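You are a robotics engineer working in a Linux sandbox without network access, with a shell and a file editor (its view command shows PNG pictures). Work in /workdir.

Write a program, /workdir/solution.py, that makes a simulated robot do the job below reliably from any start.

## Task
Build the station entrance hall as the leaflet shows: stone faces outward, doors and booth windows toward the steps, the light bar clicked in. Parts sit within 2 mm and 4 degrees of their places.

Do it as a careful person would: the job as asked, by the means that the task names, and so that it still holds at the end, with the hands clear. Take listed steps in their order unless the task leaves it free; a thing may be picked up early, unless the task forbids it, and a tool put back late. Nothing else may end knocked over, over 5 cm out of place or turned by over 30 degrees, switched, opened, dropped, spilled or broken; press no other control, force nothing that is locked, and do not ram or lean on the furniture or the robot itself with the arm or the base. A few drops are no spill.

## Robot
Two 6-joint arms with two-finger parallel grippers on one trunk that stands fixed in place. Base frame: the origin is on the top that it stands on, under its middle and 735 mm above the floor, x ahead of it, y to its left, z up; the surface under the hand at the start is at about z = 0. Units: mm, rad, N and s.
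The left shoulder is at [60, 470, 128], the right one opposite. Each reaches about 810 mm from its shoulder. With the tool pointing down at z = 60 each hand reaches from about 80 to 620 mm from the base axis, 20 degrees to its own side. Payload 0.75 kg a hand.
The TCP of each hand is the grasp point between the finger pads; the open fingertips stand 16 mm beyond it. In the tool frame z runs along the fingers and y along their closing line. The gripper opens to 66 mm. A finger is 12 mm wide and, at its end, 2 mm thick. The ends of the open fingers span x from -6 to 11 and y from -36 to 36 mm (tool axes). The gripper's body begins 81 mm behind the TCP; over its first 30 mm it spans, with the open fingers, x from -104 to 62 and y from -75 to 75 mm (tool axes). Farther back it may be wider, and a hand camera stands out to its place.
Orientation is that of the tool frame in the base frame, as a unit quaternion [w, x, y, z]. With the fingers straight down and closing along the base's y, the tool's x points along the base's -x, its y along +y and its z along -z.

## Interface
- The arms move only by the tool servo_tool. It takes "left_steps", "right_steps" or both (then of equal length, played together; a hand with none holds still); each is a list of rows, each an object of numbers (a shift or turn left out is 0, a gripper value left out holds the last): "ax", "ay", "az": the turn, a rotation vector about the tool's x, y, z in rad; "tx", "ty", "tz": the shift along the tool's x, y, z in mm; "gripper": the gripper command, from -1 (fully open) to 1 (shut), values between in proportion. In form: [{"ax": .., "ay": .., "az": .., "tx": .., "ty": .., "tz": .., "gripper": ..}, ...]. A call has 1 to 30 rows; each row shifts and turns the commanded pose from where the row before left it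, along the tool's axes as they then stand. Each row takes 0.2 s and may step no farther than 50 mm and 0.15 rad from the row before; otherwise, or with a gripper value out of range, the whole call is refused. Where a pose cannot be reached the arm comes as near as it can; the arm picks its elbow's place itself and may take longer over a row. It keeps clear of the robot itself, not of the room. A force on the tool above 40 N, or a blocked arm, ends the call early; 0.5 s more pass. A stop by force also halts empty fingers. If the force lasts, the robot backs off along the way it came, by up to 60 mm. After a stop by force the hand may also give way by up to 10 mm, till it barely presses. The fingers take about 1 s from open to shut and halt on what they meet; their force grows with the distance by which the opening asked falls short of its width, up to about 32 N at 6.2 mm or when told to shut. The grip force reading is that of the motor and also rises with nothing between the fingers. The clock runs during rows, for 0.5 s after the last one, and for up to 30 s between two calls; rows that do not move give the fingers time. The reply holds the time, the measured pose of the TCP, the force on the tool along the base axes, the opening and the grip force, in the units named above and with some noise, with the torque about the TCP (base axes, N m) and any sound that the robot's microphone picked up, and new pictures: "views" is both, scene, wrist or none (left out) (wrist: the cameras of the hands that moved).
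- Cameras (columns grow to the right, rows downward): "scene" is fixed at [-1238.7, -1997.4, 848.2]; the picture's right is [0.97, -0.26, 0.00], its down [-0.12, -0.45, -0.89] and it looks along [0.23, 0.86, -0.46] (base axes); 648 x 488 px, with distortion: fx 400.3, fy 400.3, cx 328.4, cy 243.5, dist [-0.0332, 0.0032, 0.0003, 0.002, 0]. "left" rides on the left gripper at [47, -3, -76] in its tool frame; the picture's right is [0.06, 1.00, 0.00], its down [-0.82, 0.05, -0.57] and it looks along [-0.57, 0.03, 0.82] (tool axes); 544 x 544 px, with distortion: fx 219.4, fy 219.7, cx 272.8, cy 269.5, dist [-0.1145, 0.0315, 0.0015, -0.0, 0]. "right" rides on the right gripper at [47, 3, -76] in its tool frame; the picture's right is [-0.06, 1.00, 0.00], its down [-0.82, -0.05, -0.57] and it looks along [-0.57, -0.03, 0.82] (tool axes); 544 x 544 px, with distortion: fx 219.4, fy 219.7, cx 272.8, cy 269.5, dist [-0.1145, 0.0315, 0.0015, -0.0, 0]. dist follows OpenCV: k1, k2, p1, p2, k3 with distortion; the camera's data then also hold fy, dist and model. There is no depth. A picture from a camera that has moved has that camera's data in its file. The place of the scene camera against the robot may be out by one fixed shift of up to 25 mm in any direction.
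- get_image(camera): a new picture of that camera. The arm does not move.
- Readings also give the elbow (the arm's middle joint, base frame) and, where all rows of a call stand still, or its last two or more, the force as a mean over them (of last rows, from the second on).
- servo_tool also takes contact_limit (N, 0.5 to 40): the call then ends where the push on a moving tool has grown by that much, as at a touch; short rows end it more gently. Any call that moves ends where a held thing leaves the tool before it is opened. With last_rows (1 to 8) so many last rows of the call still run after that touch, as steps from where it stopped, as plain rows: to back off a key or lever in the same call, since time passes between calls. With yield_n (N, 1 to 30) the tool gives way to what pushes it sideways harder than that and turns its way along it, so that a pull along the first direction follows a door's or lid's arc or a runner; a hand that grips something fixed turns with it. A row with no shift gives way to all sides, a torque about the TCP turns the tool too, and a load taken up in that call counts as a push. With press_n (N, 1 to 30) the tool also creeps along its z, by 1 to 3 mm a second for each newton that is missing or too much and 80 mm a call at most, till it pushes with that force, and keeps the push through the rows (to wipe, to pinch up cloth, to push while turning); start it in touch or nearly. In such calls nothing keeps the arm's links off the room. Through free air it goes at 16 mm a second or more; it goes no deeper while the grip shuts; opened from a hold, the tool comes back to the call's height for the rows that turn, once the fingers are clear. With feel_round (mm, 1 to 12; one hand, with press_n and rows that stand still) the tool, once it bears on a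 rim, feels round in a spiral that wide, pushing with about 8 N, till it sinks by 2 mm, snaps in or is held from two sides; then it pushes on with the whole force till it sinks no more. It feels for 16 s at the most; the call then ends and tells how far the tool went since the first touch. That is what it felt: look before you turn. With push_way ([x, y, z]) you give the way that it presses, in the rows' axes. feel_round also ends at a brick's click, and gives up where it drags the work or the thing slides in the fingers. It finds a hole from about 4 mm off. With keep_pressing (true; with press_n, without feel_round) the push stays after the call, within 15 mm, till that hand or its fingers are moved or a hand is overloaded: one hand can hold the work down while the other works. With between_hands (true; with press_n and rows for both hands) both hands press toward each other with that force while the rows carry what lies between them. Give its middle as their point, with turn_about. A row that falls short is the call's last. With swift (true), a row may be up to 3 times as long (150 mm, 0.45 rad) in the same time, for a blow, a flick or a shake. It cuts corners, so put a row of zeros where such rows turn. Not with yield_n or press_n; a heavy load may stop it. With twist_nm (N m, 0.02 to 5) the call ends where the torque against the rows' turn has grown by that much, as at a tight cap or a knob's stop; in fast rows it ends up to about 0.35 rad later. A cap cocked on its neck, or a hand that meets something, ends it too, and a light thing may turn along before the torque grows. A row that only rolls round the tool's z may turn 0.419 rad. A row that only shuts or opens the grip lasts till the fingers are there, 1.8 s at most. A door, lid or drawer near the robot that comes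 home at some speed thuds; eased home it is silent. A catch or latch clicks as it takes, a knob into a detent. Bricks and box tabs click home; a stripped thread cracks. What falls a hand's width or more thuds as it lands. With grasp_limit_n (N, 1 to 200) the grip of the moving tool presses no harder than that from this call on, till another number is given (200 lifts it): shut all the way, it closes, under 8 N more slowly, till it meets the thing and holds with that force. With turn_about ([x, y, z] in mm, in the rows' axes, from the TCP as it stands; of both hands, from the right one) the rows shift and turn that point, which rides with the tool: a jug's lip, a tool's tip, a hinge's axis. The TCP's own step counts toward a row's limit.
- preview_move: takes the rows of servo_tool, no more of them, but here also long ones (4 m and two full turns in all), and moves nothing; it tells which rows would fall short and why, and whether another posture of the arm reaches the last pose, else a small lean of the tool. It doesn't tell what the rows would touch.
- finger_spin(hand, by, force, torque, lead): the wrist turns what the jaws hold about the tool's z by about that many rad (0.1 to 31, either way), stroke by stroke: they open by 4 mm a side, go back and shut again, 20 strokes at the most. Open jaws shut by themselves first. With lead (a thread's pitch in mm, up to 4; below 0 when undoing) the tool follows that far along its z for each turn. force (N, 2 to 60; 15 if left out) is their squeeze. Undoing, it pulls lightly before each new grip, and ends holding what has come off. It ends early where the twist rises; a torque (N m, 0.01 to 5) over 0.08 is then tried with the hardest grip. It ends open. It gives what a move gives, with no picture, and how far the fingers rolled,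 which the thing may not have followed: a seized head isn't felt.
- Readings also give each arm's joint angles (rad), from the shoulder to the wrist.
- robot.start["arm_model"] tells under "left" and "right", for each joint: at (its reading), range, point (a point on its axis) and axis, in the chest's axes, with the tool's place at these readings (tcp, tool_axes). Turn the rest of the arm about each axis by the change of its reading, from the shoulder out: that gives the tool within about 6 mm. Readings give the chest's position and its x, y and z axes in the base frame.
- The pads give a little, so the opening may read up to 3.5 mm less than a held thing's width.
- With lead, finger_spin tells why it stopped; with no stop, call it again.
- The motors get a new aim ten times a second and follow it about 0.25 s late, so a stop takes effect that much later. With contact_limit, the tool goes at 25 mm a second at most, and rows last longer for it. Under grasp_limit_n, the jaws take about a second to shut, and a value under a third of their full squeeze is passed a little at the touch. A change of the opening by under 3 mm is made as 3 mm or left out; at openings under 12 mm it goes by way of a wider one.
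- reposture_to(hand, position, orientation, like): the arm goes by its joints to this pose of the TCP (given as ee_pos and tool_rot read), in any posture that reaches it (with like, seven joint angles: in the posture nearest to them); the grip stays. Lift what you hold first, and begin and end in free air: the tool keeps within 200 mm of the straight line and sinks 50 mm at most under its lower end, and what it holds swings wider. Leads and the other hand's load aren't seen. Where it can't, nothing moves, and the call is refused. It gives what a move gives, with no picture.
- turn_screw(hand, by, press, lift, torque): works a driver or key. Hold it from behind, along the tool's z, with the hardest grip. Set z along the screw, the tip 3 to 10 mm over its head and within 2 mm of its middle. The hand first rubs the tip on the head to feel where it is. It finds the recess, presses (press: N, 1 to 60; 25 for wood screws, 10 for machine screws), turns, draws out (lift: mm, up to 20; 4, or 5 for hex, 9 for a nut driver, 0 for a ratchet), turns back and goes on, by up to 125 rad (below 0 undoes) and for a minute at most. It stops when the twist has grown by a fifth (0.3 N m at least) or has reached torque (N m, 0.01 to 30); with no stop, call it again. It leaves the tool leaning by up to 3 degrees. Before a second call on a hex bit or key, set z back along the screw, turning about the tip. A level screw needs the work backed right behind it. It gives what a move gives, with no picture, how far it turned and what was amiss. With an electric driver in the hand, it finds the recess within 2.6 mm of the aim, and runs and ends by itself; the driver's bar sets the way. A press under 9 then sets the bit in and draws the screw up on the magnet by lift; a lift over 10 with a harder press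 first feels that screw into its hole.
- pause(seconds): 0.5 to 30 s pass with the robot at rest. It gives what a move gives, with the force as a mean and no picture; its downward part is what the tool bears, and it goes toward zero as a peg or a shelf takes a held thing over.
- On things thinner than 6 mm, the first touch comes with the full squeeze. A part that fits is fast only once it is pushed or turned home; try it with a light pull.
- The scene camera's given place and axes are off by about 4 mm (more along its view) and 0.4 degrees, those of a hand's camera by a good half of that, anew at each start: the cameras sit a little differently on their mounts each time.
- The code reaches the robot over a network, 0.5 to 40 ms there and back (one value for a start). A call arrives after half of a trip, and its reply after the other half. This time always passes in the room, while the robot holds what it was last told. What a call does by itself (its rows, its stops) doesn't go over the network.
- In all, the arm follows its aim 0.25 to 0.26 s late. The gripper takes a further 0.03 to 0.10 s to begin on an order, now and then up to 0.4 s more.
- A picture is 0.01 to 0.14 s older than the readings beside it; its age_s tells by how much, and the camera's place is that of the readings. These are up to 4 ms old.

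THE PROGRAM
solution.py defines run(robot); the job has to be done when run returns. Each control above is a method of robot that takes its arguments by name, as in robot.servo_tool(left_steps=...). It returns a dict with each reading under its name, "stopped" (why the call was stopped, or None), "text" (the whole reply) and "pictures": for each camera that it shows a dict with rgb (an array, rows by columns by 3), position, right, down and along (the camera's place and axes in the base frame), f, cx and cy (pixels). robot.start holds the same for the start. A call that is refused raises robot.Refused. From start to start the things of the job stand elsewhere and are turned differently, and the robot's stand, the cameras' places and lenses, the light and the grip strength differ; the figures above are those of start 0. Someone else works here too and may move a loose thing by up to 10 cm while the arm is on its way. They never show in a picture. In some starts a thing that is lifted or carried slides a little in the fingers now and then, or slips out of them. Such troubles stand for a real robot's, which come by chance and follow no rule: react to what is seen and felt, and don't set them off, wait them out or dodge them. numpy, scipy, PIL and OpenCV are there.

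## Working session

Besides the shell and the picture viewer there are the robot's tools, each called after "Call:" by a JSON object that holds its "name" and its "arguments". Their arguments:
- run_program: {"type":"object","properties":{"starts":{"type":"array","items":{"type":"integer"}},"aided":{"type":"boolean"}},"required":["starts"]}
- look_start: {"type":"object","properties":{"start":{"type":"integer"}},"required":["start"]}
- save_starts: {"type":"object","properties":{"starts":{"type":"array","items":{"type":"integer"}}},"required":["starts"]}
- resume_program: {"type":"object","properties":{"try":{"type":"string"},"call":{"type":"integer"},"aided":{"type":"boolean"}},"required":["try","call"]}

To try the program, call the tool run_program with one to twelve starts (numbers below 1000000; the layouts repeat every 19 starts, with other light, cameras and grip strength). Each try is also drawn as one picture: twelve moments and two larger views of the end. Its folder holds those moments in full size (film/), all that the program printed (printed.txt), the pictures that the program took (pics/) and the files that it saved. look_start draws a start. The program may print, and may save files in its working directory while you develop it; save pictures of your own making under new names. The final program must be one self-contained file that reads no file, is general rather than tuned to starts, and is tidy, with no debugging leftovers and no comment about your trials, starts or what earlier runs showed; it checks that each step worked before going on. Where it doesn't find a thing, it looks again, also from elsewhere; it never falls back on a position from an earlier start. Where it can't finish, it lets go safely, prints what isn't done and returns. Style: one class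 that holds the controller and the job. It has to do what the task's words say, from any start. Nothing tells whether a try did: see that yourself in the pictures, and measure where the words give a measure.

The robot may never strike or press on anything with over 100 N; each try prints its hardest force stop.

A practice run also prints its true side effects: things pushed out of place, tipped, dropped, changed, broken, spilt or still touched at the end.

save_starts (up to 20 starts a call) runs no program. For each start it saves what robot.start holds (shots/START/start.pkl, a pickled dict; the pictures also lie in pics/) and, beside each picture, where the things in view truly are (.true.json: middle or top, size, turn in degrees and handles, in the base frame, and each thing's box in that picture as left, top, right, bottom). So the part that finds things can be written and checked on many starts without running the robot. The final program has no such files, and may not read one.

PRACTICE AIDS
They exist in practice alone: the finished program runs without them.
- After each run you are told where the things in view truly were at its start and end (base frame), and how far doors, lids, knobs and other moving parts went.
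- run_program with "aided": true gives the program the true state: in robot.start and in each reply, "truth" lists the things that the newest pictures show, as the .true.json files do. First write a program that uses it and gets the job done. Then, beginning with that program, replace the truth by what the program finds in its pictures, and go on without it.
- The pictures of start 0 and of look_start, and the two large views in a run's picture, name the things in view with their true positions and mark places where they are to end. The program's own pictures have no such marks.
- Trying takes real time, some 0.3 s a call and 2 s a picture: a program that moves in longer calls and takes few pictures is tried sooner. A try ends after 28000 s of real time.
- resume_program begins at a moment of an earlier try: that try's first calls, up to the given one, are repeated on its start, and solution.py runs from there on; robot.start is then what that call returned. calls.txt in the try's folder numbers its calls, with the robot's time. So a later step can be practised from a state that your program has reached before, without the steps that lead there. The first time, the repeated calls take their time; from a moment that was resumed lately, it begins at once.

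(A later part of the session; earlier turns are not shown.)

```bash
cd /workdir && cat src/a_geometry* src/b_shapes* src/c_parts* src/c_steps*
```

```text
"""Builds the model station entrance hall with two soft arms and their hand cameras.

The parts are known by their shapes and are found by fitting these shapes to the
pictures. The base plate anchors the frame in which the arms are calibrated.
"""
from itertools import islice, product
from types import SimpleNamespace as Record

import cv2
import numpy as np
from scipy.spatial import ConvexHull
from scipy.spatial.transform import Rotation

# ------------------------------------------------------------------ geometry

DEG = np.pi / 180
X, Y, Z = np.eye(3)


def frame(p=(0, 0, 0), R=np.eye(3)):
    T = np.eye(4)
    T[:3, :3], T[:3, 3] = R, p
    return T


def inverse(T):
    return frame(-T[:3, 3] @ T[:3, :3], T[:3, :3].T)


def carry(T, points):
    return np.asarray(points) @ T[:3, :3].T + T[:3, 3]


def skew(v):
    return np.array([[0, -v[2], v[1]], [v[2], 0, -v[0]], [-v[1], v[0], 0]])


def spin(v):
    """The rotation matrix of a rotation vector."""
    angle = np.sqrt(np.dot(v, v)) + 1e-12
    K = skew(v) / angle
    return np.eye(3) + np.sin(angle) * K + (1 - np.cos(angle)) * K @ K


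def nudge(T, x):
    """T shifted by x[:3] and turned about its own origin by x[3:], in world axes."""
    return frame(T[:3, 3] + x[:3], spin(x[3:]) @ T[:3, :3])


def offset(A, B):
    """The nudge that takes B to A."""
    return np.r_[A[:3, 3] - B[:3, 3], Rotation.from_matrix(A[:3, :3] @ B[:3, :3].T).as_rotvec()]


def lever(centre, T):
    """The matrix that turns a nudge about the centre into a nudge of T."""
    return np.block([[np.eye(3), -skew(T[:3, 3] - centre)], [np.zeros((3, 3)), np.eye(3)]])


def shifted(T, v):
    return frame(T[:3, 3] + v, T[:3, :3])


def upright(x, y, z, yaw=0):
    return frame((x, y, z), spin(Z * yaw))


HALF_TURN = upright(0, 0, 0, np.pi)


def heading(T):
    return np.arctan2(T[1, 0], T[0, 0])


def nearness(points, places):
    """Each point's distance from the nearest of the places, as seen from above."""
    gaps = np.asarray(points)[..., None, :2] - np.reshape(places, (-1, 3))[:, :2]
    return np.linalg.norm(gaps, axis=-1).min(-1, initial=np.inf)


def tightness(mm, degrees):
    """The information matrix of a pose that is known to within these spreads."""
    return np.diag(np.r_[np.ones(3) / mm, np.ones(3) / degrees / DEG] ** 2)


def downward(yaw, pitch=0):
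    """A tool that points down, its camera on the side opposite to yaw, leaning toward yaw."""
    return spin(Z * yaw) @ spin(-Y * pitch) @ np.diag([-1.0, 1, -1])


# ---------------------------------------------------------------- kinematics

HANDS = ('right', 'left')
SHOULDER = {'left': np.array([60, 470, 128.0]), 'right': np.array([60, -470, 128.0])}
JOINT_SIGNS = {'left': np.array([-1, 1, 1, -1, 1, -1]), 'right': np.ones(6)}
UPPER_ARM, FOREARM, HAND = np.array([59.75, 0, 300.03]), 300.0, 199.73
JOINT_LOW = np.array([-2.6, -1.2, 0.36, -2.9, 0.2, -3.0])
JOINT_HIGH = np.array([2.6, 1.2, 2.9, 2.9, 2.15, 3.0])
LINK_WEIGHTS = (7.8, 8.8, 8.8)
FRICTION_MIDDLE = np.array([0, -0.35, 0.25, 0, 0, 0]) * DEG
FRICTION_BAND = np.array([0.28, 0.65, 0.5, 0.25, 0.25, 0.3]) * DEG


def chain(hand, q):
    """The tool's pose, and a point on and the direction of each joint's axis."""
    R1 = spin(Z * q[0])
    R2 = R1 @ spin(Y * q[1])
    R3 = R2 @ spin(Y * q[2])
    R4 = R3 @ spin(Z * q[3])
    R6 = R4 @ spin(Y * q[4]) @ spin(Z * q[5])
    shoulder = SHOULDER[hand]
    elbow = shoulder + R2 @ UPPER_ARM
    wrist = elbow + R3[:, 2] * FOREARM
    return (frame(wrist + R6[:, 2] * HAND, R6),
            np.array([shoulder, shoulder, elbow, wrist, wrist, wrist]),
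            np.array([Z, R1[:, 1], R1[:, 1], R3[:, 2], R4[:, 1], R6[:, 2]]))


def jacobian(points, axes, at):
    return np.vstack([np.cross(axes, at - points).T, axes.T])


def joints_of(hand, T):
    """The elbow-up joint angles of a tool pose, or None beyond the arm's length."""
    w = T[:3, 3] - HAND * T[:3, 2] - SHOULDER[hand]
    upper, crook = np.linalg.norm(UPPER_ARM), np.arctan2(UPPER_ARM[0], UPPER_ARM[2])
    c = (w @ w - upper ** 2 - FOREARM ** 2) / (2 * upper * FOREARM)
    if abs(c) > 1:
        return None
    bend = np.arccos(c)
    q1 = np.arctan2(w[1], w[0])
    q2 = (np.arctan2(np.hypot(w[0], w[1]), w[2]) - crook
          - np.arctan2(FOREARM * np.sin(bend), upper + FOREARM * c))
    M = (spin(Z * q1) @ spin(Y * (q2 + bend + crook))).T @ T[:3, :3]
    return np.array([q1, q2, bend + crook, np.arctan2(M[1, 2], M[0, 2]),
                     np.arccos(np.clip(M[2, 2], -1, 1)), np.arctan2(M[2, 1], -M[2, 0])])


def inward(hand, T):
    """The level direction from a pose to the arm's shoulder."""
    way = (SHOULDER[hand] - T[:3, 3]) * (1, 1, 0)
    return way / np.linalg.norm(way)


def gravity_torques(hand, q):
    T, points, axes = chain(hand, q)
    centres = ((points[1] + points[2]) / 2, (points[2] + points[3]) / 2, points[3] + T[:3, 2] * 100)
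    levers = np.cross(Z, axes)
    return sum(weight / 1000 * ((points - centre) * levers).sum(1) * (np.arange(6) <= last)
                for weight, centre, last in zip(LINK_WEIGHTS, centres, (1, 2, 5)))


# -------------------------------------------------------------------- shapes

(ANY, HIDDEN, MAT, TABLE, PLY, PAVING, PIT, STONE, WHITE, CREAM, SAND, SLATE, BROWN, GREEN, TEAL,
 GLASS, DIAL, ORANGE, DARK, RED, ICE, AMBER) = range(22)
COLOURS = np.array([
    (0, 0, 0), (0, 0, 0), (70, 100, 90), (183, 176, 144), (165, 150, 112), (166, 175, 172),
    (90, 96, 96), (175, 184, 166), (192, 202, 190), (222, 228, 204), (218, 220, 166),
    (98, 112, 116), (105, 76, 58), (85, 132, 96), (85, 150, 136), (48, 58, 60), (239, 239, 228),
    (185, 150, 108), (58, 63, 67), (120, 52, 30), (215, 230, 233), (222, 182, 76)], float)


def box(xs, ys, zs, stuff):
    return np.array(list(product(xs, ys, zs)), float), stuff


def block(w, d, z0, z1, stuff, x=0, y=0):
    return box((x - w / 2, x + w / 2), (y - d / 2, y + d / 2), (z0, z1), stuff)


def lathe(rings, stuff, n=16):
    a = (np.arange(n) + 0.5) * 2 * np.pi / n
    return np.vstack([np.c_[r * np.cos(a), r * np.sin(a), np.full(n, z)] for r, z in rings]), stuff


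def slab(w, d, z0, z1, stuff, holes):
    """A plate with holes (w, d, x, y), cut into boxes."""
    ys = sorted({-d / 2, d / 2} | {y + s * hd / 2 for _, hd, _, y in holes for s in (-1, 1)})
    boxes = []
    for y0, y1 in zip(ys, ys[1:]):
        cuts = [x + s * hw / 2 for hw, hd, x, y in holes for s in (-1, 1)
                if abs((y0 + y1) / 2 - y) < hd / 2]
        xs = [-w / 2] + sorted(cuts) + [w / 2]
        boxes += [box(span, (y0, y1), (z0, z1), stuff) for span in zip(xs[::2], xs[1::2])]
    return boxes


def shape(solids, step=2.5, berth=1):
    """A union of convex solids, with points along its open edges; it needs berth times the usual clearance."""
    planes, starts, stuffs, rows = [], [], [], []
    for corners, stuff in solids:
        hull = ConvexHull(corners)
        faces, face_of = np.unique(hull.equations.round(5), axis=0, return_inverse=True)
        starts.append(len(planes))
        planes += list(faces)
        stuffs += [stuff] * len(faces)
        for i, k in product(range(len(face_of)), range(3)):
            j = hull.neighbors[i, k]
            if i < j and face_of[i] != face_of[j]:
                a, b = corners[np.delete(hull.simplices[i], k)]
                length = np.linalg.norm(b - a)
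                n = max(1, int(length / step))
                rows += [np.r_[a + t * (b - a), (b - a) / n, faces[face_of[i], :3],
                               faces[face_of[j], :3]] for t in (np.arange(n) + 0.5) / n]
    corners = np.vstack([c for c, _ in solids])
    s = Record(planes=np.array(planes, np.float32), starts=np.array(starts), stuffs=np.array(stuffs),
               owner=np.repeat(np.arange(len(starts)), np.diff(np.r_[starts, len(planes)])),
               corners=corners, low=corners.min(0), high=corners.max(0), berth=berth)
    s.middle = (s.low + s.high) / 2
    p, along, n1, n2 = np.split(np.array(rows), 4, 1)
    free = (gap(s, p + 0.15 * (n1 - 0.6 * n2)) > 0) | (gap(s, p + 0.15 * (n2 - 0.6 * n1)) > 0)
    s.points, s.along, s.n1, s.n2 = p[free], along[free], n1[free], n2[free]
    s.box = box(*zip(s.low, s.high), ANY)[0]
    return s


def skin(s, step):
    """Points on a grid over the shape's surface, with their normals, stuffs and areas."""
    rows = []
    for axis, sign in product(range(3), (-1, 1)):
        counts = np.ceil((s.high - s.low) / step).astype(int)
        counts[axis] = 1
        cell = (s.high - s.low) / counts
        aims = s.low + (np.indices(counts).reshape(3, -1).T + 0.5) * cell
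        origin = s.middle + np.eye(3)[axis] * sign * 20000
        rays = (aims - origin) / np.linalg.norm(aims - origin, axis=1, keepdims=True)
        reach, who, stuff, normal = cast([body(s, np.eye(4))], origin, rays)
        k = (who == 0) & (np.abs(normal).argmax(1) == axis)
        area = np.prod(cell) / cell[axis] / np.abs(normal[k, axis])
        rows.append(np.c_[origin + rays[k] * reach[k, None], normal[k], stuff[k], area])
    rows = np.vstack(rows)
    return Record(points=rows[:, :3], normals=rows[:, 3:6], stuffs=rows[:, 6].astype(int), areas=rows[:, 7])


def probes_of(s, step):
    """Points on the shape's faces and edges, about step apart, to test it against others."""
    points = np.vstack([s.corners, s.points, skin(s, step).points])
    return points[np.unique((points / step * 1.3).round(), axis=0, return_index=True)[1]]


def gap(s, points):
    """A lower bound of each point's distance from the shape; below 0 inside it."""
    heights = points.astype(np.float32) @ s.planes[:, :3].T + s.planes[:, 3]
    return np.maximum.reduceat(heights, s.starts, 1).min(1)


def clearance(clouds, obstacles, cap=30.0):
    """For each cloud of points its least gap from the obstacles, up to cap."""
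    least, low, high = np.full(len(clouds), cap), clouds.min(1), clouds.max(1)
    for thing in obstacles:
        s, corners = thing.shape, carry(thing.T, thing.shape.box)
        rows = np.flatnonzero(np.maximum(corners.min(0) - high, low - corners.max(0)).max(1) < least * s.berth)
        local = carry(inverse(thing.T), clouds[rows])
        r, k = np.nonzero(np.maximum(s.low - local, local - s.high).max(2) < least[rows, None] * s.berth)
        np.minimum.at(least, rows[r], gap(s, local[r, k]) / s.berth)
    return least


def cast(bodies, origin, rays):
    """For each unit ray the distance, index, stuff and normal of the body that it meets."""
    n = len(rays)
    reach, who, stuff, normal = np.full(n, np.inf), np.full(n, -1), np.zeros(n, int), np.zeros((n, 3))
    for i, body in enumerate(bodies):
        s, R = body.shape, body.T[:3, :3]
        o, d = (origin - body.T[:3, 3]) @ R, rays @ R + 1e-9
        a, b = (s.low - o) / d, (s.high - o) / d
        near, far = np.minimum(a, b).max(1), np.maximum(a, b).min(1)
        hits = np.flatnonzero((near <= far) & (far > 0) & (near < reach))
        batch = 1000000 // len(s.planes)
        for k in (hits[j:j + batch] for j in range(0, len(hits), batch)):
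            slope = d[k].astype(np.float32) @ s.planes[:, :3].T + 1e-12
            t = -(s.planes[:, :3] @ o + s.planes[:, 3]).astype(np.float32) / slope
            enter = np.where(slope < 0, t, -np.inf)
            inward = np.maximum.reduceat(enter, s.starts, 1)
            outward = np.minimum.reduceat(np.where(slope > 0, t, np.inf), s.starts, 1)
            inward[(inward > outward) | (inward <= 0)] = np.inf
            face = np.where(s.owner == inward.argmin(1)[:, None], enter, -np.inf).argmax(1)
            nearer = inward.min(1) < reach[k]
            k, face = k[nearer], face[nearer]
            reach[k], who[k], stuff[k] = inward.min(1)[nearer], i, s.stuffs[face]
            normal[k] = s.planes[face, :3] @ R.T
    return reach, who, stuff, normal


def shade(stuff, normal, light):
    return COLOURS[stuff] * (light[0] + (light[1] - light[0]) * np.clip(normal[:, 2], -0.4, 1))[:, None]


def body(form, T, info=None, **more):
    """A shape in the world; with info, a fit may move it about the pose that it has now."""
    return Record(shape=form, T=T, prior=T, info=info, **more)


# ------------------------------------------------------------ kit and hands
# A part's frame: origin in the middle of its foot, x along it, front toward -y.

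MAT_TOP, PLATE_TOP, SOCKET_DEPTH, PLAY = 9.0, 21.0, 5.0, 0.4
COLUMN_XS = [(k - 2.5) * 32.12 for k in range(6)]
BAYS = np.array([-61.1, -32.1, 0, 32.1, 61.1])
SOCKETS = ([(174, 14, 0, 50.1), (174, 14, 0, -14.2), (30, 18, 0, 30)]
           + [(12, 46, s * 80.3, 18) for s in (-1, 1)] + [(36, 14, s * 44.1, 18) for s in (-1, 1)]
           + [(16, 16, x, -48.3) for x in COLUMN_XS])


def prism(outline, ys, stuff):
    return np.array([(x, y, z) for y in ys for x, z in outline], float), stuff


def taper(sections, stuff):
    return np.array([(x, y, z) for z, xs, ys in sections for x in xs for y in ys], float), stuff


def foot(w, d, height, stuff):
    """A block whose lower edges are bevelled."""
    return taper([(z, (cut - w / 2, w / 2 - cut), (cut - d / 2, d / 2 - cut))
                  for z, cut in ((0, 1), (1, 0), (height, 0))], stuff)


def turned(solid, R):
    return solid[0] @ R.T, solid[1]


def wall(length, depth, doors=0):
    """A wall on a plinth, with two rows of windows and a cornice in front; the long ones end in piers."""
    solids = [foot(length, depth, 8.8, PAVING), block(length, 6, 8.8, 100, STONE),
              block(length, 1, 96, 100, STONE, y=-3)]
    for x in BAYS[np.abs(BAYS) < length / 2]:
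        solids += [block(16.2, 6.2, 48.3, 84.1, GLASS, x),
                   block(16.2, 6.2, *((9.8, 36.9, RED) if abs(x) < doors else (17.4, 36.8, GLASS)), x)]
    for x in (-79.8, 79.8) * (length > 100):
        solids += [block(13.6, 13.3, 8.8, 96, STONE, x), block(14.4, 14.2, 96, 100, STONE, x)]
    return solids


def gable(eave, ridge, ys, stuff):
    return prism(((-88.7, 5), (88.7, 5), (-88.7, eave), (88.7, eave), (0, ridge)), ys, stuff)


def dials(radius, proud, stuff):
    ring = [(radius * np.cos(a), 21.2 + radius * np.sin(a)) for a in np.arange(12) * np.pi / 6]
    dial = prism(ring, (-12 - proud, 12 + proud), stuff)
    return [dial, turned(dial, spin(Z * np.pi / 2))]


def part(name, solids, turns=1):
    """A shape that can be searched for. It looks the same in so many turns about its z."""
    s = shape(solids)
    size = s.high - s.low
    s.name, s.turns = name, turns
    s.skin = skin(s, np.sqrt(size @ np.roll(size, 1) / 130))
    s.probes = probes_of(s, 6)
    return s


PLATE = part('base plate', slab(189, 127, -SOCKET_DEPTH, 0, PAVING,
                                [(w + 2 * PLAY, d + 2 * PLAY, x, y) for w, d, x, y in SOCKETS])
             + [block(189, 127, MAT_TOP - PLATE_TOP, -SOCKET_DEPTH, PIT)])
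COLUMN = part('column', [foot(16, 16, 8.3, SAND), lathe([(7.3, 8.3), (7.3, 10.3)], SAND, 12),
                         lathe([(6.5, 10.3), (6.2, 50), (5.5, 93.3)], SAND),
                         lathe([(5.5, 93.3), (6.8, 96.8)], SAND, 8), block(14.5, 14.5, 96.8, 100, SAND),
                         lathe([(2.2, 100), (2.2, 103), (1, 106)], SAND, 8)], 4)
WINDOW_WALL = part('window wall', wall(174, 14))
DOOR_WALL = part('door wall', wall(174, 14, 40))
SIDE_WALL = part('side wall', wall(46, 12))
FRAME = part('ceiling frame', slab(187, 125, 17.3, 22, WHITE, [(179.6, 117.3, 0, 0)])
             + slab(182, 119.8, 0, 17.3, WHITE, [(148.2, 50, 0, 19), (148.2, 16.2, 0, -30.1)])
             + [block(14, d, 2.4, top, WHITE, x, 19 + y) for x in (-67.2, 67.2)
                for d, top, y in ((15, 6.6, 0), (2.5, 11.3, -8.7), (2.5, 11.3, 8.7))])
ROOF = part('roof', [block(179.3, 117.1, 0, 6, STONE), gable(6.1, 30.4, (-56.5, 56.5), SLATE),
                     gable(7.2, 30.8, (-58.3, -56.5), STONE), gable(7.2, 30.8, (56.5, 58.3), STONE),
                     block(32, 32, 20, 38.3, STONE)] + slab(32, 32, 38.3, 43.8, STONE, [(25, 25, 0, 0)]), 2)
TURRET = part('turret', [foot(24.2, 24.2, 33.3, STONE), block(28.2, 28.2, 33.3, 36.4, WHITE),
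                         lathe([(4.2, 36.4), (4.2, 42), (3.2, 43)], STONE, 8)]
              + dials(9.4, 0.3, DARK) + dials(7.8, 0.5, DIAL), 4)
DOME = part('dome', [lathe([(12, 0), (12, 10), (11.1, 14.6), (8.5, 18.5), (4.6, 21.1), (2, 21.9)], TEAL),
                     lathe([(2, 21.9), (0.3, 30)], TEAL, 6), lathe([(4.5, -0.1), (4.5, 1)], DARK, 8)], 8)
BOOTH = part('booth', [block(30, 18, 0, 33.5, GREEN), block(32, 20, 33.5, 36, WHITE)]
             + [block(10.2, 1, 17, 30.9, SAND, x=s * 7.1, y=-8.7) for s in (-1, 1)])
BENCH = part('bench', [block(36, 14, 0, 5.6, STONE), block(34.4, 13.5, 5.6, 10.3, BROWN), block(34.4, 2.9, 10.3, 17, BROWN)]
             + [block(1.3, 13.8, 5.6, 12.7, BROWN, x=k * 16.8) for k in (-1, 0, 1)], 2)
BAR = part('light bar', [block(147, 13.2, 0, 7.4, WHITE), block(147, 13.2, 7.4, 7.9, ICE)]
           + [block(4.1, 4.1, 7.4, 8.1, AMBER, x=(k - 3.5) * 17.12) for k in range(8)], 2)
BAR.skin.points[BAR.skin.stuffs == ICE, 1] *= 0.6  # its top is sampled between the copper tracks

# The work board in the plate's frame: mat, steps and battens, racks, and the leaflet that leans behind.
RACKS = ([(174, 14, -235, y) for y in (53, -2)] + [(46, 12, x, -57) for x in (-285, -185)]
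         + [(16, 16, -135 - 40 * k, -117) for k in range(6)])
MAT_BOARD = shape([block(760, 520, -PLATE_TOP, -13, PLY, y=98), block(752, 512, -13, -12, MAT, y=98)], 20)
BOARD = [MAT_BOARD,
         shape([taper([(-12, (-72, 72), (-81, -63.5)), (-2, (-72, 72), (-66, -63.5))], PAVING)]
               + [block(114, 8, -12.5, -8, ORANGE, y=y) for y in (-86, 68)]
               + [block(8, 73, -12.5, -8, ORANGE, x, -9) for x in (-99, 99)], 20),
         shape([block(w + 10, d + 10, -12.5, -8, ORANGE, x, y) for w, d, x, y in RACKS], 20),
         shape([taper([(-12, (-212, 212), (160, 310)), (252, (-212, 212), (306, 310))], ANY)], 20)]
ROOM = ([shape([box((-60, 900), (-1200, 1200), (-20, 0), TABLE)], 500),
         shape([lathe([(54, 0), (54, 40), (40, 90)], ANY), lathe([(32, 90), (32, 900)], ANY, 8)], 50)]
        + [shape([(lathe(rings, DARK, 8)[0] + (*SHOULDER[hand][:2], 0), DARK) for rings in (
            [(111, 0), (111, 20)], [(76, 20), (76, 75)], [(60, 75), (60, 170)])], 50, 2) for hand in HANDS])
MAT_EVERYWHERE = shape([box((0, 900), (-1200, 1200), (0, 1), MAT)], 500)
UNSEEN = shape([box((40, 560), (-750, 900), (0, 125), ANY)], 500)

FINGERS = [shape([taper([(z, xs, np.multiply(ys, side)) for z, xs, ys in (
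    (16.5, (-3.5, 8.5), (0, 2.5)), (-10, (-12, 16), (0, 11)), (-40, (-23, 26), (3, 28)),
    (-80, (-28, 30), (5, 31)))], HIDDEN)], 4) for side in (-1, 1)]
PALM = shape([box((-28, 28), (-75, 75), (-115, -72), HIDDEN),
              box((-112, -28), (-22, 22), (-138, -91), HIDDEN),
              box((28, 66), (-24, 24), (-115, -68), HIDDEN),
              box((-35, 35), (-35, 35), (-225, -115), HIDDEN)], 8)
LOWER_ARM = shape([box((-35, 35), (-35, 35), (-FOREARM - 30, 25), HIDDEN)], 15)
for limb, spacing in ((FINGERS[0], 5), (FINGERS[1], 5), (PALM, 11), (LOWER_ARM, 25)):
    limb.probes = probes_of(limb, spacing)


def hand_bodies(T, opening):
    return [body(PALM, T)] + [body(finger, T @ frame(Y * side * opening / 2))
                              for finger, side in zip(FINGERS, (-1, 1))]


def cloud(bodies):
    return np.vstack([carry(b.T, b.shape.probes) for b in bodies])


# ----------------------------------------------------------- grips and steps

FINGER_GAP, HOVER = 6.0, 40.0
ASKEW = 35 * DEG  # a small part turns this far into fingers that have no room to meet it squarely
RESTS = [spin(v * np.pi / 2) for v in (0 * X, X, Y, -X, -Y)]  # upright and on each side
PAD = np.mgrid[-3:8.1:1.5, 0:1, 3.5:16:1.5].reshape(3, -1).T
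PAD_MIDDLE = np.array([2.5, 0, 11])
# Where a part may be pinched: point, closing axes, width, the tips' reach past the point, cost.
PINCHES = {
    'bench': [((0, 0, 10), [X], 35, 3.5, 0), ((0, 0, 8), [Y], 14, 2, 2)],
    'booth': [((0, 0, 30), [X], 32, 6, 0), ((0, 0, 30), [Y], 20, 6, 0.5),
              ((0, 0, 16), [X], 30, 5, 2), ((0, 0, 16), [Y], 18, 5, 2)],
    'window wall': [((0, 0, 84), [Y], 7, 7, 0)],
    'door wall': [((0, 0, 84), [Y], 7, 7, 0)],
    'side wall': [((0, 0, 84), [Y], 7, 7, 0), ((0, 0, 70), [X], 46, 3, 4)],
    'column': [((0, 0, 86), [X, Y], 12, 6, 0), ((0, 0, 60), [X, Y], 12, 6, 4)],
    'ceiling frame': [((0, -14, 12), [Y], 16, 6, 0)],
    'light bar': [((x, 0, 5), [Y], 13, 3, abs(x) / 14) for x in (0, -58, 58)],
    'roof': [((0, 0, 38), [X, Y], 32, 6, 0)],
    'turret': [((0, 0, 30), [X, Y], 28, 6, 0), ((0, 0, 17), [X, Y], 24, 6, 0.5)],
    'dome': [((0, 0, 8), [spin(Z * k * 15 * DEG) @ X for k in range(12)], 24, 4, 0)]}


def grips_of(form):
    """The ways to hold a part, the handiest first; hold is the part's pose in the tool's frame."""
    if hasattr(form, 'grips'):
        return form.grips
    grips = []
    for point, axes, width, reach, cost in PINCHES[form.name]:
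        pads = np.vstack([PAD + Y * side * (width / 2 - 1.5) for side in (-1, 1)])
        for axis, pitch, side, less in product(axes, np.arange(-180, 180, 10) * DEG, (1, -1), (0, 2.5, 5)):
            along = -spin(axis * pitch) @ Z
            R = np.c_[np.cross(side * axis, along), side * axis, along]
            G = frame(point - R @ (2.5, 0, 16 - reach + less), R)
            if (gap(form, carry(G, pads)) < 0).sum() < 12:
                continue
            turnable = max(form.high) < 45 and axis is Y and abs(pitch) < 0.4
            for askew in (0, -1, 1)[:1 + 2 * turnable]:
                H, opening = upright(0, 0, 0, askew * ASKEW) @ G, min(width + 2 * FINGER_GAP + 14 * abs(askew), 66)
                palm, *fingers = (gap(form, cloud([b])).min() for b in hand_bodies(H, opening))
                if palm > 6 and min(fingers) > 2:
                    grips.append(Record(hold=inverse(H), point=np.array(point), axis=side * axis, width=width, opening=opening,
                                        cost=cost + 3 * min(abs(pitch), 1) ** 2 + 0.6 * less + 6 * abs(askew)))
    form.grips = sorted(grips, key=lambda grip: grip.cost)
    return form.grips


def points_down(G):
    """Whether a tool comes from high enough, with its jaws level enough, to work on the table."""
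    return G[2, 2] < -0.45 and abs(G[2, 1]) < 0.5


def squared(hold, grip):
    """A part's pose in the tool's frame once the flat pads have centred and squared it."""
    R = spin(np.cross(hold[:3, :3] @ grip.axis, Y)) @ hold[:3, :3]
    return frame(carry(hold, grip.point) * (1, 0, 1) - R @ grip.point, R)


def step(form, base, x, y, z, yaw=0, depth=SOCKET_DEPTH):
    """A part's place on the part below it; it enters its seat by depth."""
    return Record(form=form, base=base, place=upright(x, y, z, yaw * DEG), depth=depth)


STEPS = ([step(BENCH, PLATE, x, 18, -5) for x in (44.1, -44.1)]
         + [step(BOOTH, PLATE, 0, 30, -5), step(WINDOW_WALL, PLATE, 0, 50.1, -5, 180),
            step(SIDE_WALL, PLATE, -80.3, 18, -5, -90), step(SIDE_WALL, PLATE, 80.3, 18, -5, 90),
            step(DOOR_WALL, PLATE, 0, -14.2, -5)]
         + [step(COLUMN, PLATE, x, -48.3, -5) for x in COLUMN_XS[::-1]]
         + [step(FRAME, PLATE, 0, 0, 95, depth=6), step(BAR, FRAME, 0, 19, 6.6, depth=10.7),
            step(ROOF, FRAME, 0, 0, 17.3, depth=4.7), step(TURRET, ROOF, 0, 0, 38.3, depth=5.5),
            step(DOME, TURRET, 0, 0, 36.4, depth=6.6)])


def site_of(step):
    """A step's place in the plate's frame."""
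    below = [other for other in STEPS if other.form is step.base]
    return site_of(below[0]) @ step.place if below else step.place


def turns_of(form, T):
    return [T @ upright(0, 0, 0, 2 * np.pi * k / form.turns) for k in range(form.turns)]


def misfit(form, T, goal):
    """How far a part's foot is beside its goal at most, how far above it, and its tilt in degrees."""
    foot = form.box[::2] * (1, 1, 0) * (form is not DOME)
    way = carry(T, foot) - carry(goal, foot)
    return np.abs(way @ goal[:3, :2]).max(), way[:, 2].max(), np.arccos(min(T[:3, 2] @ goal[:3, 2], 1)) / DEG
```

```bash
cd /workdir && cat src/d_vision.py src/d_vision2.py
```

```text
# -------------------------------------------------------------------- vision

COLUMNS = 544
LIGHTS = ((0.35, 0.75), (0.55, 1), (0.9, 1.05))  # on upright and on level faces: dim, usual, bright
SPAN = 8.0  # so many pixels along an edge count as one measurement


def project(lens, points):
    """The pixels of points given in the camera's frame."""
    fx, fy, cx, cy, k1, k2, p1, p2 = lens
    z = np.maximum(points[..., 2], 1e-3)
    x, y = points[..., 0] / z, points[..., 1] / z
    r = np.minimum(x * x + y * y, 9)
    g = 1 + r * (k1 + k2 * r)
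    return np.stack([fx * (x * g + 2 * p1 * x * y + p2 * (r + 2 * x * x)) + cx,
                     fy * (y * g + p1 * (r + 2 * y * y) + 2 * p2 * x * y) + cy], -1)


def rays_of(lens, pixels):
    rays = np.concatenate([(pixels - lens[2:4]) / lens[:2], np.ones_like(pixels[..., :1])], -1)
    for _ in range(20):
        rays[..., :2] -= 0.9 * (project(lens, rays) - pixels) / lens[:2]
    return rays / np.linalg.norm(rays, axis=-1, keepdims=True)


def pick(image, pixels):
    pixels = pixels.astype(np.float32)
    return cv2.remap(image, pixels[..., 0], pixels[..., 1], cv2.INTER_CUBIC,
                     borderMode=cv2.BORDER_REPLICATE).astype(np.float32)


def outline(view, thing, others):
    """The edge points of a body that should show in a view, with their expected contrast."""
    s, M = thing.shape, inverse(view.T) @ thing.T
    P = carry(M, s.points)
    front1, front2 = (((n @ M[:3, :3].T) * P).sum(1) < 0 for n in (s.n1, s.n2))
    uv = project(view.lens, P)
    k = np.flatnonzero(((front1 != front2) | (front1 & ((s.n1 * s.n2).sum(1) < 0.8))) & (P[:, 2] > 10)
                       & (uv.min(1) > 5) & (uv[:, 0] < COLUMNS - 6) & (uv[:, 1] < 440))
    P, uv, along = P[k], uv[k], s.along[k] @ M[:3, :3].T
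    tangent = (project(view.lens, P + 0.1 * along) - uv) / 0.1
    length = np.linalg.norm(tangent, axis=1) + 1e-9
    normal = tangent[:, ::-1] * (-1, 1) / length[:, None]
    side = np.cross(P, along)
    side /= np.linalg.norm(side, axis=1, keepdims=True) + 1e-9
    rate = ((project(view.lens, P + 0.2 * side) - uv) * normal).sum(1, keepdims=True) / 0.2 + 1e-9
    probes = np.vstack([P + side / rate * d for d in (-1, 1, 0, -4, 4)])
    distance = np.linalg.norm(probes, axis=1)
    bodies = [thing] + [b for b in others if b is not thing] + view.screens
    rays = probes / distance[:, None] @ view.T[:3, :3].T
    hit = cast(bodies, view.T[:3, 3], rays)
    reach, who, stuff, distance, slant = (a.reshape(5, -1) for a in (*hit[:3], distance, -(rays * hit[3]).sum(1)))
    dim, usual, bright = (shade(hit[2], hit[3], light).reshape(5, len(k), 3) for light in LIGHTS)
    contrast = usual[1] - usual[0]
    ok = ((reach[2] > distance[2] - 0.6) & (stuff != HIDDEN).all(0) & (who[:2] == 0).any(0)
          & ((who[:2] != 0).any(0) | (slant[:2] > 0.2).all(0)) & (length > 0.2) & (np.abs(contrast).max(1) > 12)
          & ((who[:2] == 0) | (reach[:2] > distance[2] - 1.5)).all(0))
    extremes = np.where((stuff[0] == stuff[1])[:, None], contrast, [dim[1] - bright[0], bright[1] - dim[0]])
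    extremes *= (stuff[:2] != ANY).all(0)[:, None]
    return Record(view=view, thing=thing, index=k[ok], points=s.points[k[ok]], uv=uv[ok],
                  normal=normal[ok], extremes=extremes[:, ok], gain=(side * rate)[ok], depth=P[ok, 2],
                  span=np.minimum(length[ok], SPAN) / SPAN)


def find_edges(line, reach, count=4):
    """Adds to an outline the offsets and strengths of the edges found across it."""
    steps = np.arange(-reach - 1.5, reach + 1.6, 0.5)
    across = line.uv[:, None] + steps[:, None] * line.normal[:, None]
    tangent = line.normal[:, None, ::-1] * (1, -1)
    profile = sum(pick(line.view.image, across + s * tangent) for s in (-1, 0, 1)) / 3
    light = (np.maximum(profile, 0) / 255) ** 2.2
    after, before = light[:, 3:] + light[:, 2:-1], light[:, 1:-2] + light[:, :-3]
    slope = np.linalg.norm(after - before, axis=2) * (np.einsum('nkc,enc->enk', after - before, line.extremes) >= 0).any(0)
    a, b, c = slope[:, :-2], slope[:, 1:-1], slope[:, 2:]
    strength = b * 58 * ((after + before).mean(2)[:, 1:-1] / 4 + 0.004) ** -0.545
    strength *= (b > a) & (b >= c) & (strength > 5)
    place = steps[2:-3] + 0.25 + 0.25 * np.clip((a - c) / np.minimum(a - 2 * b + c, -1e-6), -2, 2)
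    best = np.argsort(-strength, 1)[:, :count]
    line.offsets = np.take_along_axis(place, best, 1)
    line.strengths = np.minimum(np.abs(np.take_along_axis(strength, best, 1)), 60) ** 1.5
    return line


def agreement(line, M, sigma):
    """Each outline point's miss in pixels and its weight, with the body at M in the camera."""
    P = carry(M, line.points)
    miss = line.offsets - ((line.gain * P).sum(1) * line.depth / P[:, 2])[:, None]
    weight = line.strengths * np.exp(-0.5 * (miss / sigma) ** 2)
    total = weight.sum(1)
    return (weight * miss).sum(1) / (total + 1e-9), total / (total + 40)


def leverage(line, item):
    """How far a nudge of the line's body, or of its view, moves each point across the outline."""
    P, g = carry(line.thing.T, line.points), line.gain @ line.view.T[:3, :3].T
    return np.c_[g, np.cross(P - item.T[:3, 3], g)] * (1 if item is line.thing else -1)


def fit(views, things, others):
    """Moves the views, and the things that are free, till outlines and pictures agree.

    The search across the outlines begins as wide as the poses are in doubt and then narrows. Each view
    and thing gets the count of its measurements, the share of them that were found, and its covariance.
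    """
    free = [item for item in views + things if item.info is not None]
    slot = {id(item): slice(6 * i, 6 * i + 6) for i, item in enumerate(free)}
    world = list({id(b): b for b in things + others}.values())
    for scale in (1, 0.4, 0.16, 0.06):
        lines = [line for view in views for thing in things for line in [outline(view, thing, world)] if len(line.uv)]
        for line in lines:
            line.free = [item for item in (line.thing, line.view) if item.info is not None]
            spread = sum(((J @ np.linalg.inv(item.info)) * J).sum(1).mean()
                         for item in line.free for J in [leverage(line, item)])
            line.sigma = scale * min(np.sqrt(spread), 7)
            find_edges(line, max(round(2 * line.sigma), 3))
        for shrink in (1, 0.75, 0.55):
            H, pull = np.zeros((6 * len(free),) * 2), np.zeros(6 * len(free))
            for item in free:
                H[slot[id(item)], slot[id(item)]] = item.info
                pull[slot[id(item)]] = item.info @ offset(item.prior, item.T)
            for line in lines:
                sigma = max(line.sigma, 1.3) * shrink
                line.miss, line.weight = agreement(line, inverse(line.view.T) @ line.thing.T, sigma)
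                J = np.zeros((len(line.uv), len(pull)))
                for item in line.free:
                    J[:, slot[id(item)]] = leverage(line, item)
                weighted = J.T * line.span * line.weight / sigma ** 2
                H += weighted @ J
                pull += weighted @ line.miss
            step = np.linalg.solve(H, pull)
            for item in free:
                item.T = nudge(item.T, step[slot[id(item)]])
        if all(line.sigma <= 1.3 for line in lines):
            break
    spread = np.linalg.inv(H)
    for item in views + things:
        own = [line for line in lines if item is line.thing or item is line.view]
        item.count = sum(line.span.sum() for line in own)
        item.share = sum(line.span @ line.weight for line in own) / max(item.count, 1)
        item.spread = spread[slot[id(item)], slot[id(item)]] if item.info is not None else None
    return lines

# Searching goes by colour: a pose scores where its pixels fit the part better than they fit
# what is known to stand there. Colours are binned by red/green, blue/green and brightness.

TONE_LOW, TONE_STEP, TONE_BINS = np.array([-0.9, -0.9, 2.5]), np.array([0.03, 0.03, 0.1]), (60, 42, 32)
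STRANGE = 5.0
ROWS = 400
# What is known is rendered in cells of two by two pixels; CELLS holds each pixel's cell.
CELL_CENTRES = np.stack(np.meshgrid(np.arange(0.5, COLUMNS, 2), np.arange(0.5, ROWS, 2)), -1).reshape(-1, 2)
CELLS = (np.arange(ROWS)[:, None] // 2 * (COLUMNS // 2) + np.arange(COLUMNS) // 2).ravel()


def tone(rgb):
    r, g, b = np.moveaxis(np.log(rgb + 4.0), -1, 0)
    return np.stack([r - g, b - g, (r + g + b) / 3], -1)


def facing(normal_z):
    return (normal_z > 0.25).astype(int) + (normal_z > 0.7)


def oddness_table():
    """How odd each binned colour is for each stuff, on an upright, a sloping and a level face."""
    tones = TONE_LOW + (np.indices(TONE_BINS).reshape(3, -1).T + 0.5) * TONE_STEP
    table = np.zeros((len(COLOURS), 3, len(tones)), np.float32)
    for stuff, (level, shadow) in product(range(len(COLOURS)), enumerate((1, 0.45, 0))):
        usual = tone(COLOURS[stuff])
        hue = 0.035 + 0.03 * shadow + 0.13 * np.abs(usual[:2]).max() + 0.05 * max(4.5 - usual[2], 0)
        miss = tones - usual - shadow * np.array([0.01, -0.08, -0.66])
        miss /= np.c_[np.full((len(miss), 2), hue), np.where(miss[:, 2] < 0, 0.45, 0.2 + 0.15 * shadow)]
        table[stuff, level] = np.minimum(2.5 * np.log1p((miss ** 2).sum(1) / 3) + 0.5 * shadow, STRANGE)
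    table[ANY] = 1.5
    return table


ODDNESS = oddness_table()


def digest(view, bodies):
    """Renders the known bodies into a view and bins its colours, freed of their cast."""
    view.rays = (rays_of(view.lens, CELL_CENTRES) @ view.T[:3, :3].T).astype(np.float32)
    view.reach = np.full(len(view.rays), np.inf, np.float32)
    view.stuff, view.level = np.zeros((2, len(view.rays)), np.int8)
    paint(view, view.screens + bodies)
    tones = tone(view.image[:ROWS])
    plain = np.isin(view.stuff, (MAT, TABLE))
    tints = (tones[::2, ::2].reshape(-1, 3) - tone(COLOURS)[view.stuff])[plain]
    tints = tints[(np.abs(tints) < (0.2, 0.16, 0.6)).all(1)]
    tones -= np.median(tints, 0) + (0, 0, 0.02) if len(tints) > 2000 else 0
    view.bins = np.ravel_multi_index(np.moveaxis(((tones - TONE_LOW) / TONE_STEP).astype(int), -1, 0),
                                     TONE_BINS, 'clip').ravel().astype(np.int32)


def paint(view, bodies):
    reach, _, stuff, normal = cast(bodies, view.T[:3, 3], view.rays)
    k = reach < view.reach
    view.reach[k], view.stuff[k], view.level[k] = reach[k], stuff[k], facing(normal[k, 2])
    view.odd = None


def sight(view, points):
    """The pixel's index for points in the camera's frame, and whether nothing known hides them."""
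    u, v = np.moveaxis((project(view.lens.astype(np.float32), points) + 0.5).astype(int), -1, 0)
    inside = (points[..., 2] > 10) & (u >= 0) & (u < COLUMNS) & (v >= 0) & (v < ROWS)
    pixel = (v * COLUMNS + u) * inside
    distance = np.sqrt(np.einsum('...i,...i', points, points))
    return pixel, inside & (distance < view.reach[CELLS[pixel]] + 6), distance


def oddness(view):
    """How odd each pixel is for the known bodies at it or next to it, lit or in shadow."""
    if view.odd is None:
        view.odd, width = STRANGE, COLUMNS // 2
        for step in (0, -1, 1, -width, width):
            cell = np.clip(CELLS + step, 0, len(view.stuff) - 1)
            lit, shaded = (ODDNESS[view.stuff[cell], level, view.bins] for level in (view.level[cell], 0))
            view.odd = np.minimum(view.odd, np.minimum(lit, shaded + 0.5) + 0.5 * bool(step))
    return view.odd


def evidence(views, form, poses, thin=1):
    """For each pose of a shape, how much better it explains the views, and its area in them."""
    points, normals, stuffs, areas = (a[::thin] for a in vars(form.skin).values())
    gain, area = np.zeros((2, len(poses)))
    level = facing(poses[:, 2, :3] @ normals.T)
    for view in views:
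        M = (inverse(view.T) @ poses).astype(np.float32)
        middle = M[:, :3, :3] @ form.middle + M[:, :3, 3]
        k = np.flatnonzero((middle[:, 2] > 0) & (middle[:, 1] < middle[:, 2]) & ((middle ** 2).sum(1) < 520 ** 2))
        turn = M[k, :3, :3].transpose(0, 2, 1)
        P = points.astype(np.float32) @ turn + M[k, None, :3, 3]
        pixel, seen, distance = sight(view, P)
        slant = np.maximum(-np.einsum('...i,...i', P, normals.astype(np.float32) @ turn), 0) / distance
        weight = seen * slant * areas * thin * (view.lens[0] / np.maximum(distance, 100)) ** 2
        gain[k] += (weight * (oddness(view)[pixel] - ODDNESS[stuffs, level[k], view.bins[pixel]])).sum(1)
        area[k] += weight.sum(1)
    return gain, area


def promise(views, form, points):
    """How well the colours seen at each point speak for a shape there."""
    best = ODDNESS[np.unique(form.skin.stuffs)].min((0, 1))
    total, count = np.zeros((2, len(points)))
    for view in views:
        pixel, seen, distance = sight(view, carry(inverse(view.T), points).astype(np.float32))
        seen &= distance < 520
        total += seen * (oddness(view)[pixel] - best[view.bins[pixel]] - 1)
        count += seen
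    return np.maximum(total / (count + 1.5), 0)


def marks(views, thing):
    """Two votes on a part: that its front is where it is taken to be, and that it has red doors.

    The booth's front has the windows; a wall's stone face has light pediments over the upper windows.
    """
    if thing.shape is BOOTH:
        return np.subtract(*evidence(views, BOOTH, np.array([thing.T, thing.T @ HALF_TURN]))[0]) / 100, 0
    if 'wall' not in thing.shape.name:
        return 0, 0
    bays, votes = BAYS[np.abs(BAYS) < thing.shape.high[0]], np.zeros(2)
    spots = ((-3, 87.5), (3, 87.5), (-15.3, 87.5), (15.3, 87.5), (-4, 29), (4, 29))
    for view, side in product(views, (-1, 1)):
        M = inverse(view.T) @ thing.T
        P = carry(M, [[(x + dx, 3.2 * side, z) for dx, z in spots] for x in bays])
        _, seen, distance = sight(view, P)
        red, _, light = tone(pick(view.image, project(view.lens, P))).T
        weight = np.maximum(-side * P[:, 0] @ M[:3, 1] / distance[:, 0] - 0.3, 0)
        relief = light[:2].mean(0) - light[2:4].mean(0)
        votes += (-side * (weight * seen[:, :4].all(1)) @ np.clip(relief / 0.06 - 1, -1, 1),
                  (weight * seen[:, 4:].all(1) * (np.abs(bays) < 40)) @ np.clip(red[4:].mean(0) / 0.2 - 1, -1, 1))
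    return votes


def spun(poses, turns, form):
    """Poses turned about the shape's middle by rotation vectors in world axes."""
    result = poses.copy()
    result[:, :3, :3] = Rotation.from_rotvec(turns).as_matrix() @ poses[:, :3, :3]
    result[:, :3, 3] += (poses[:, :3, :3] - result[:, :3, :3]) @ form.middle
    return result


def jittered(poses, spread, random):
    """Poses nudged at random with this covariance."""
    x = random.multivariate_normal(np.zeros(6), spread, len(poses))
    result = poses.copy()
    result[:, :3, :3] = Rotation.from_rotvec(x[:, 3:]).as_matrix() @ poses[:, :3, :3]
    result[:, :3, 3] += x[:, :3]
    return result


def evolve(poses, rate, vary, rounds=14, keep=24):
    """Improves poses by varying the best of them, by less and less; returns the best one."""
    scores = rate(poses, 5)
    poses = poses[np.argsort(-scores)[:keep * 6]]
    scores = rate(poses, 1)
    for scale in np.geomspace(1, 0.12, rounds):
        best = np.argsort(-scores)[:max(int(keep * scale), 5)]
        young = vary(poses[np.resize(best, 130)], scale)
        poses, scores = np.vstack([poses[best], young]), np.r_[scores[best], rate(young, 1)]
    return poses[scores.argmax()]
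```

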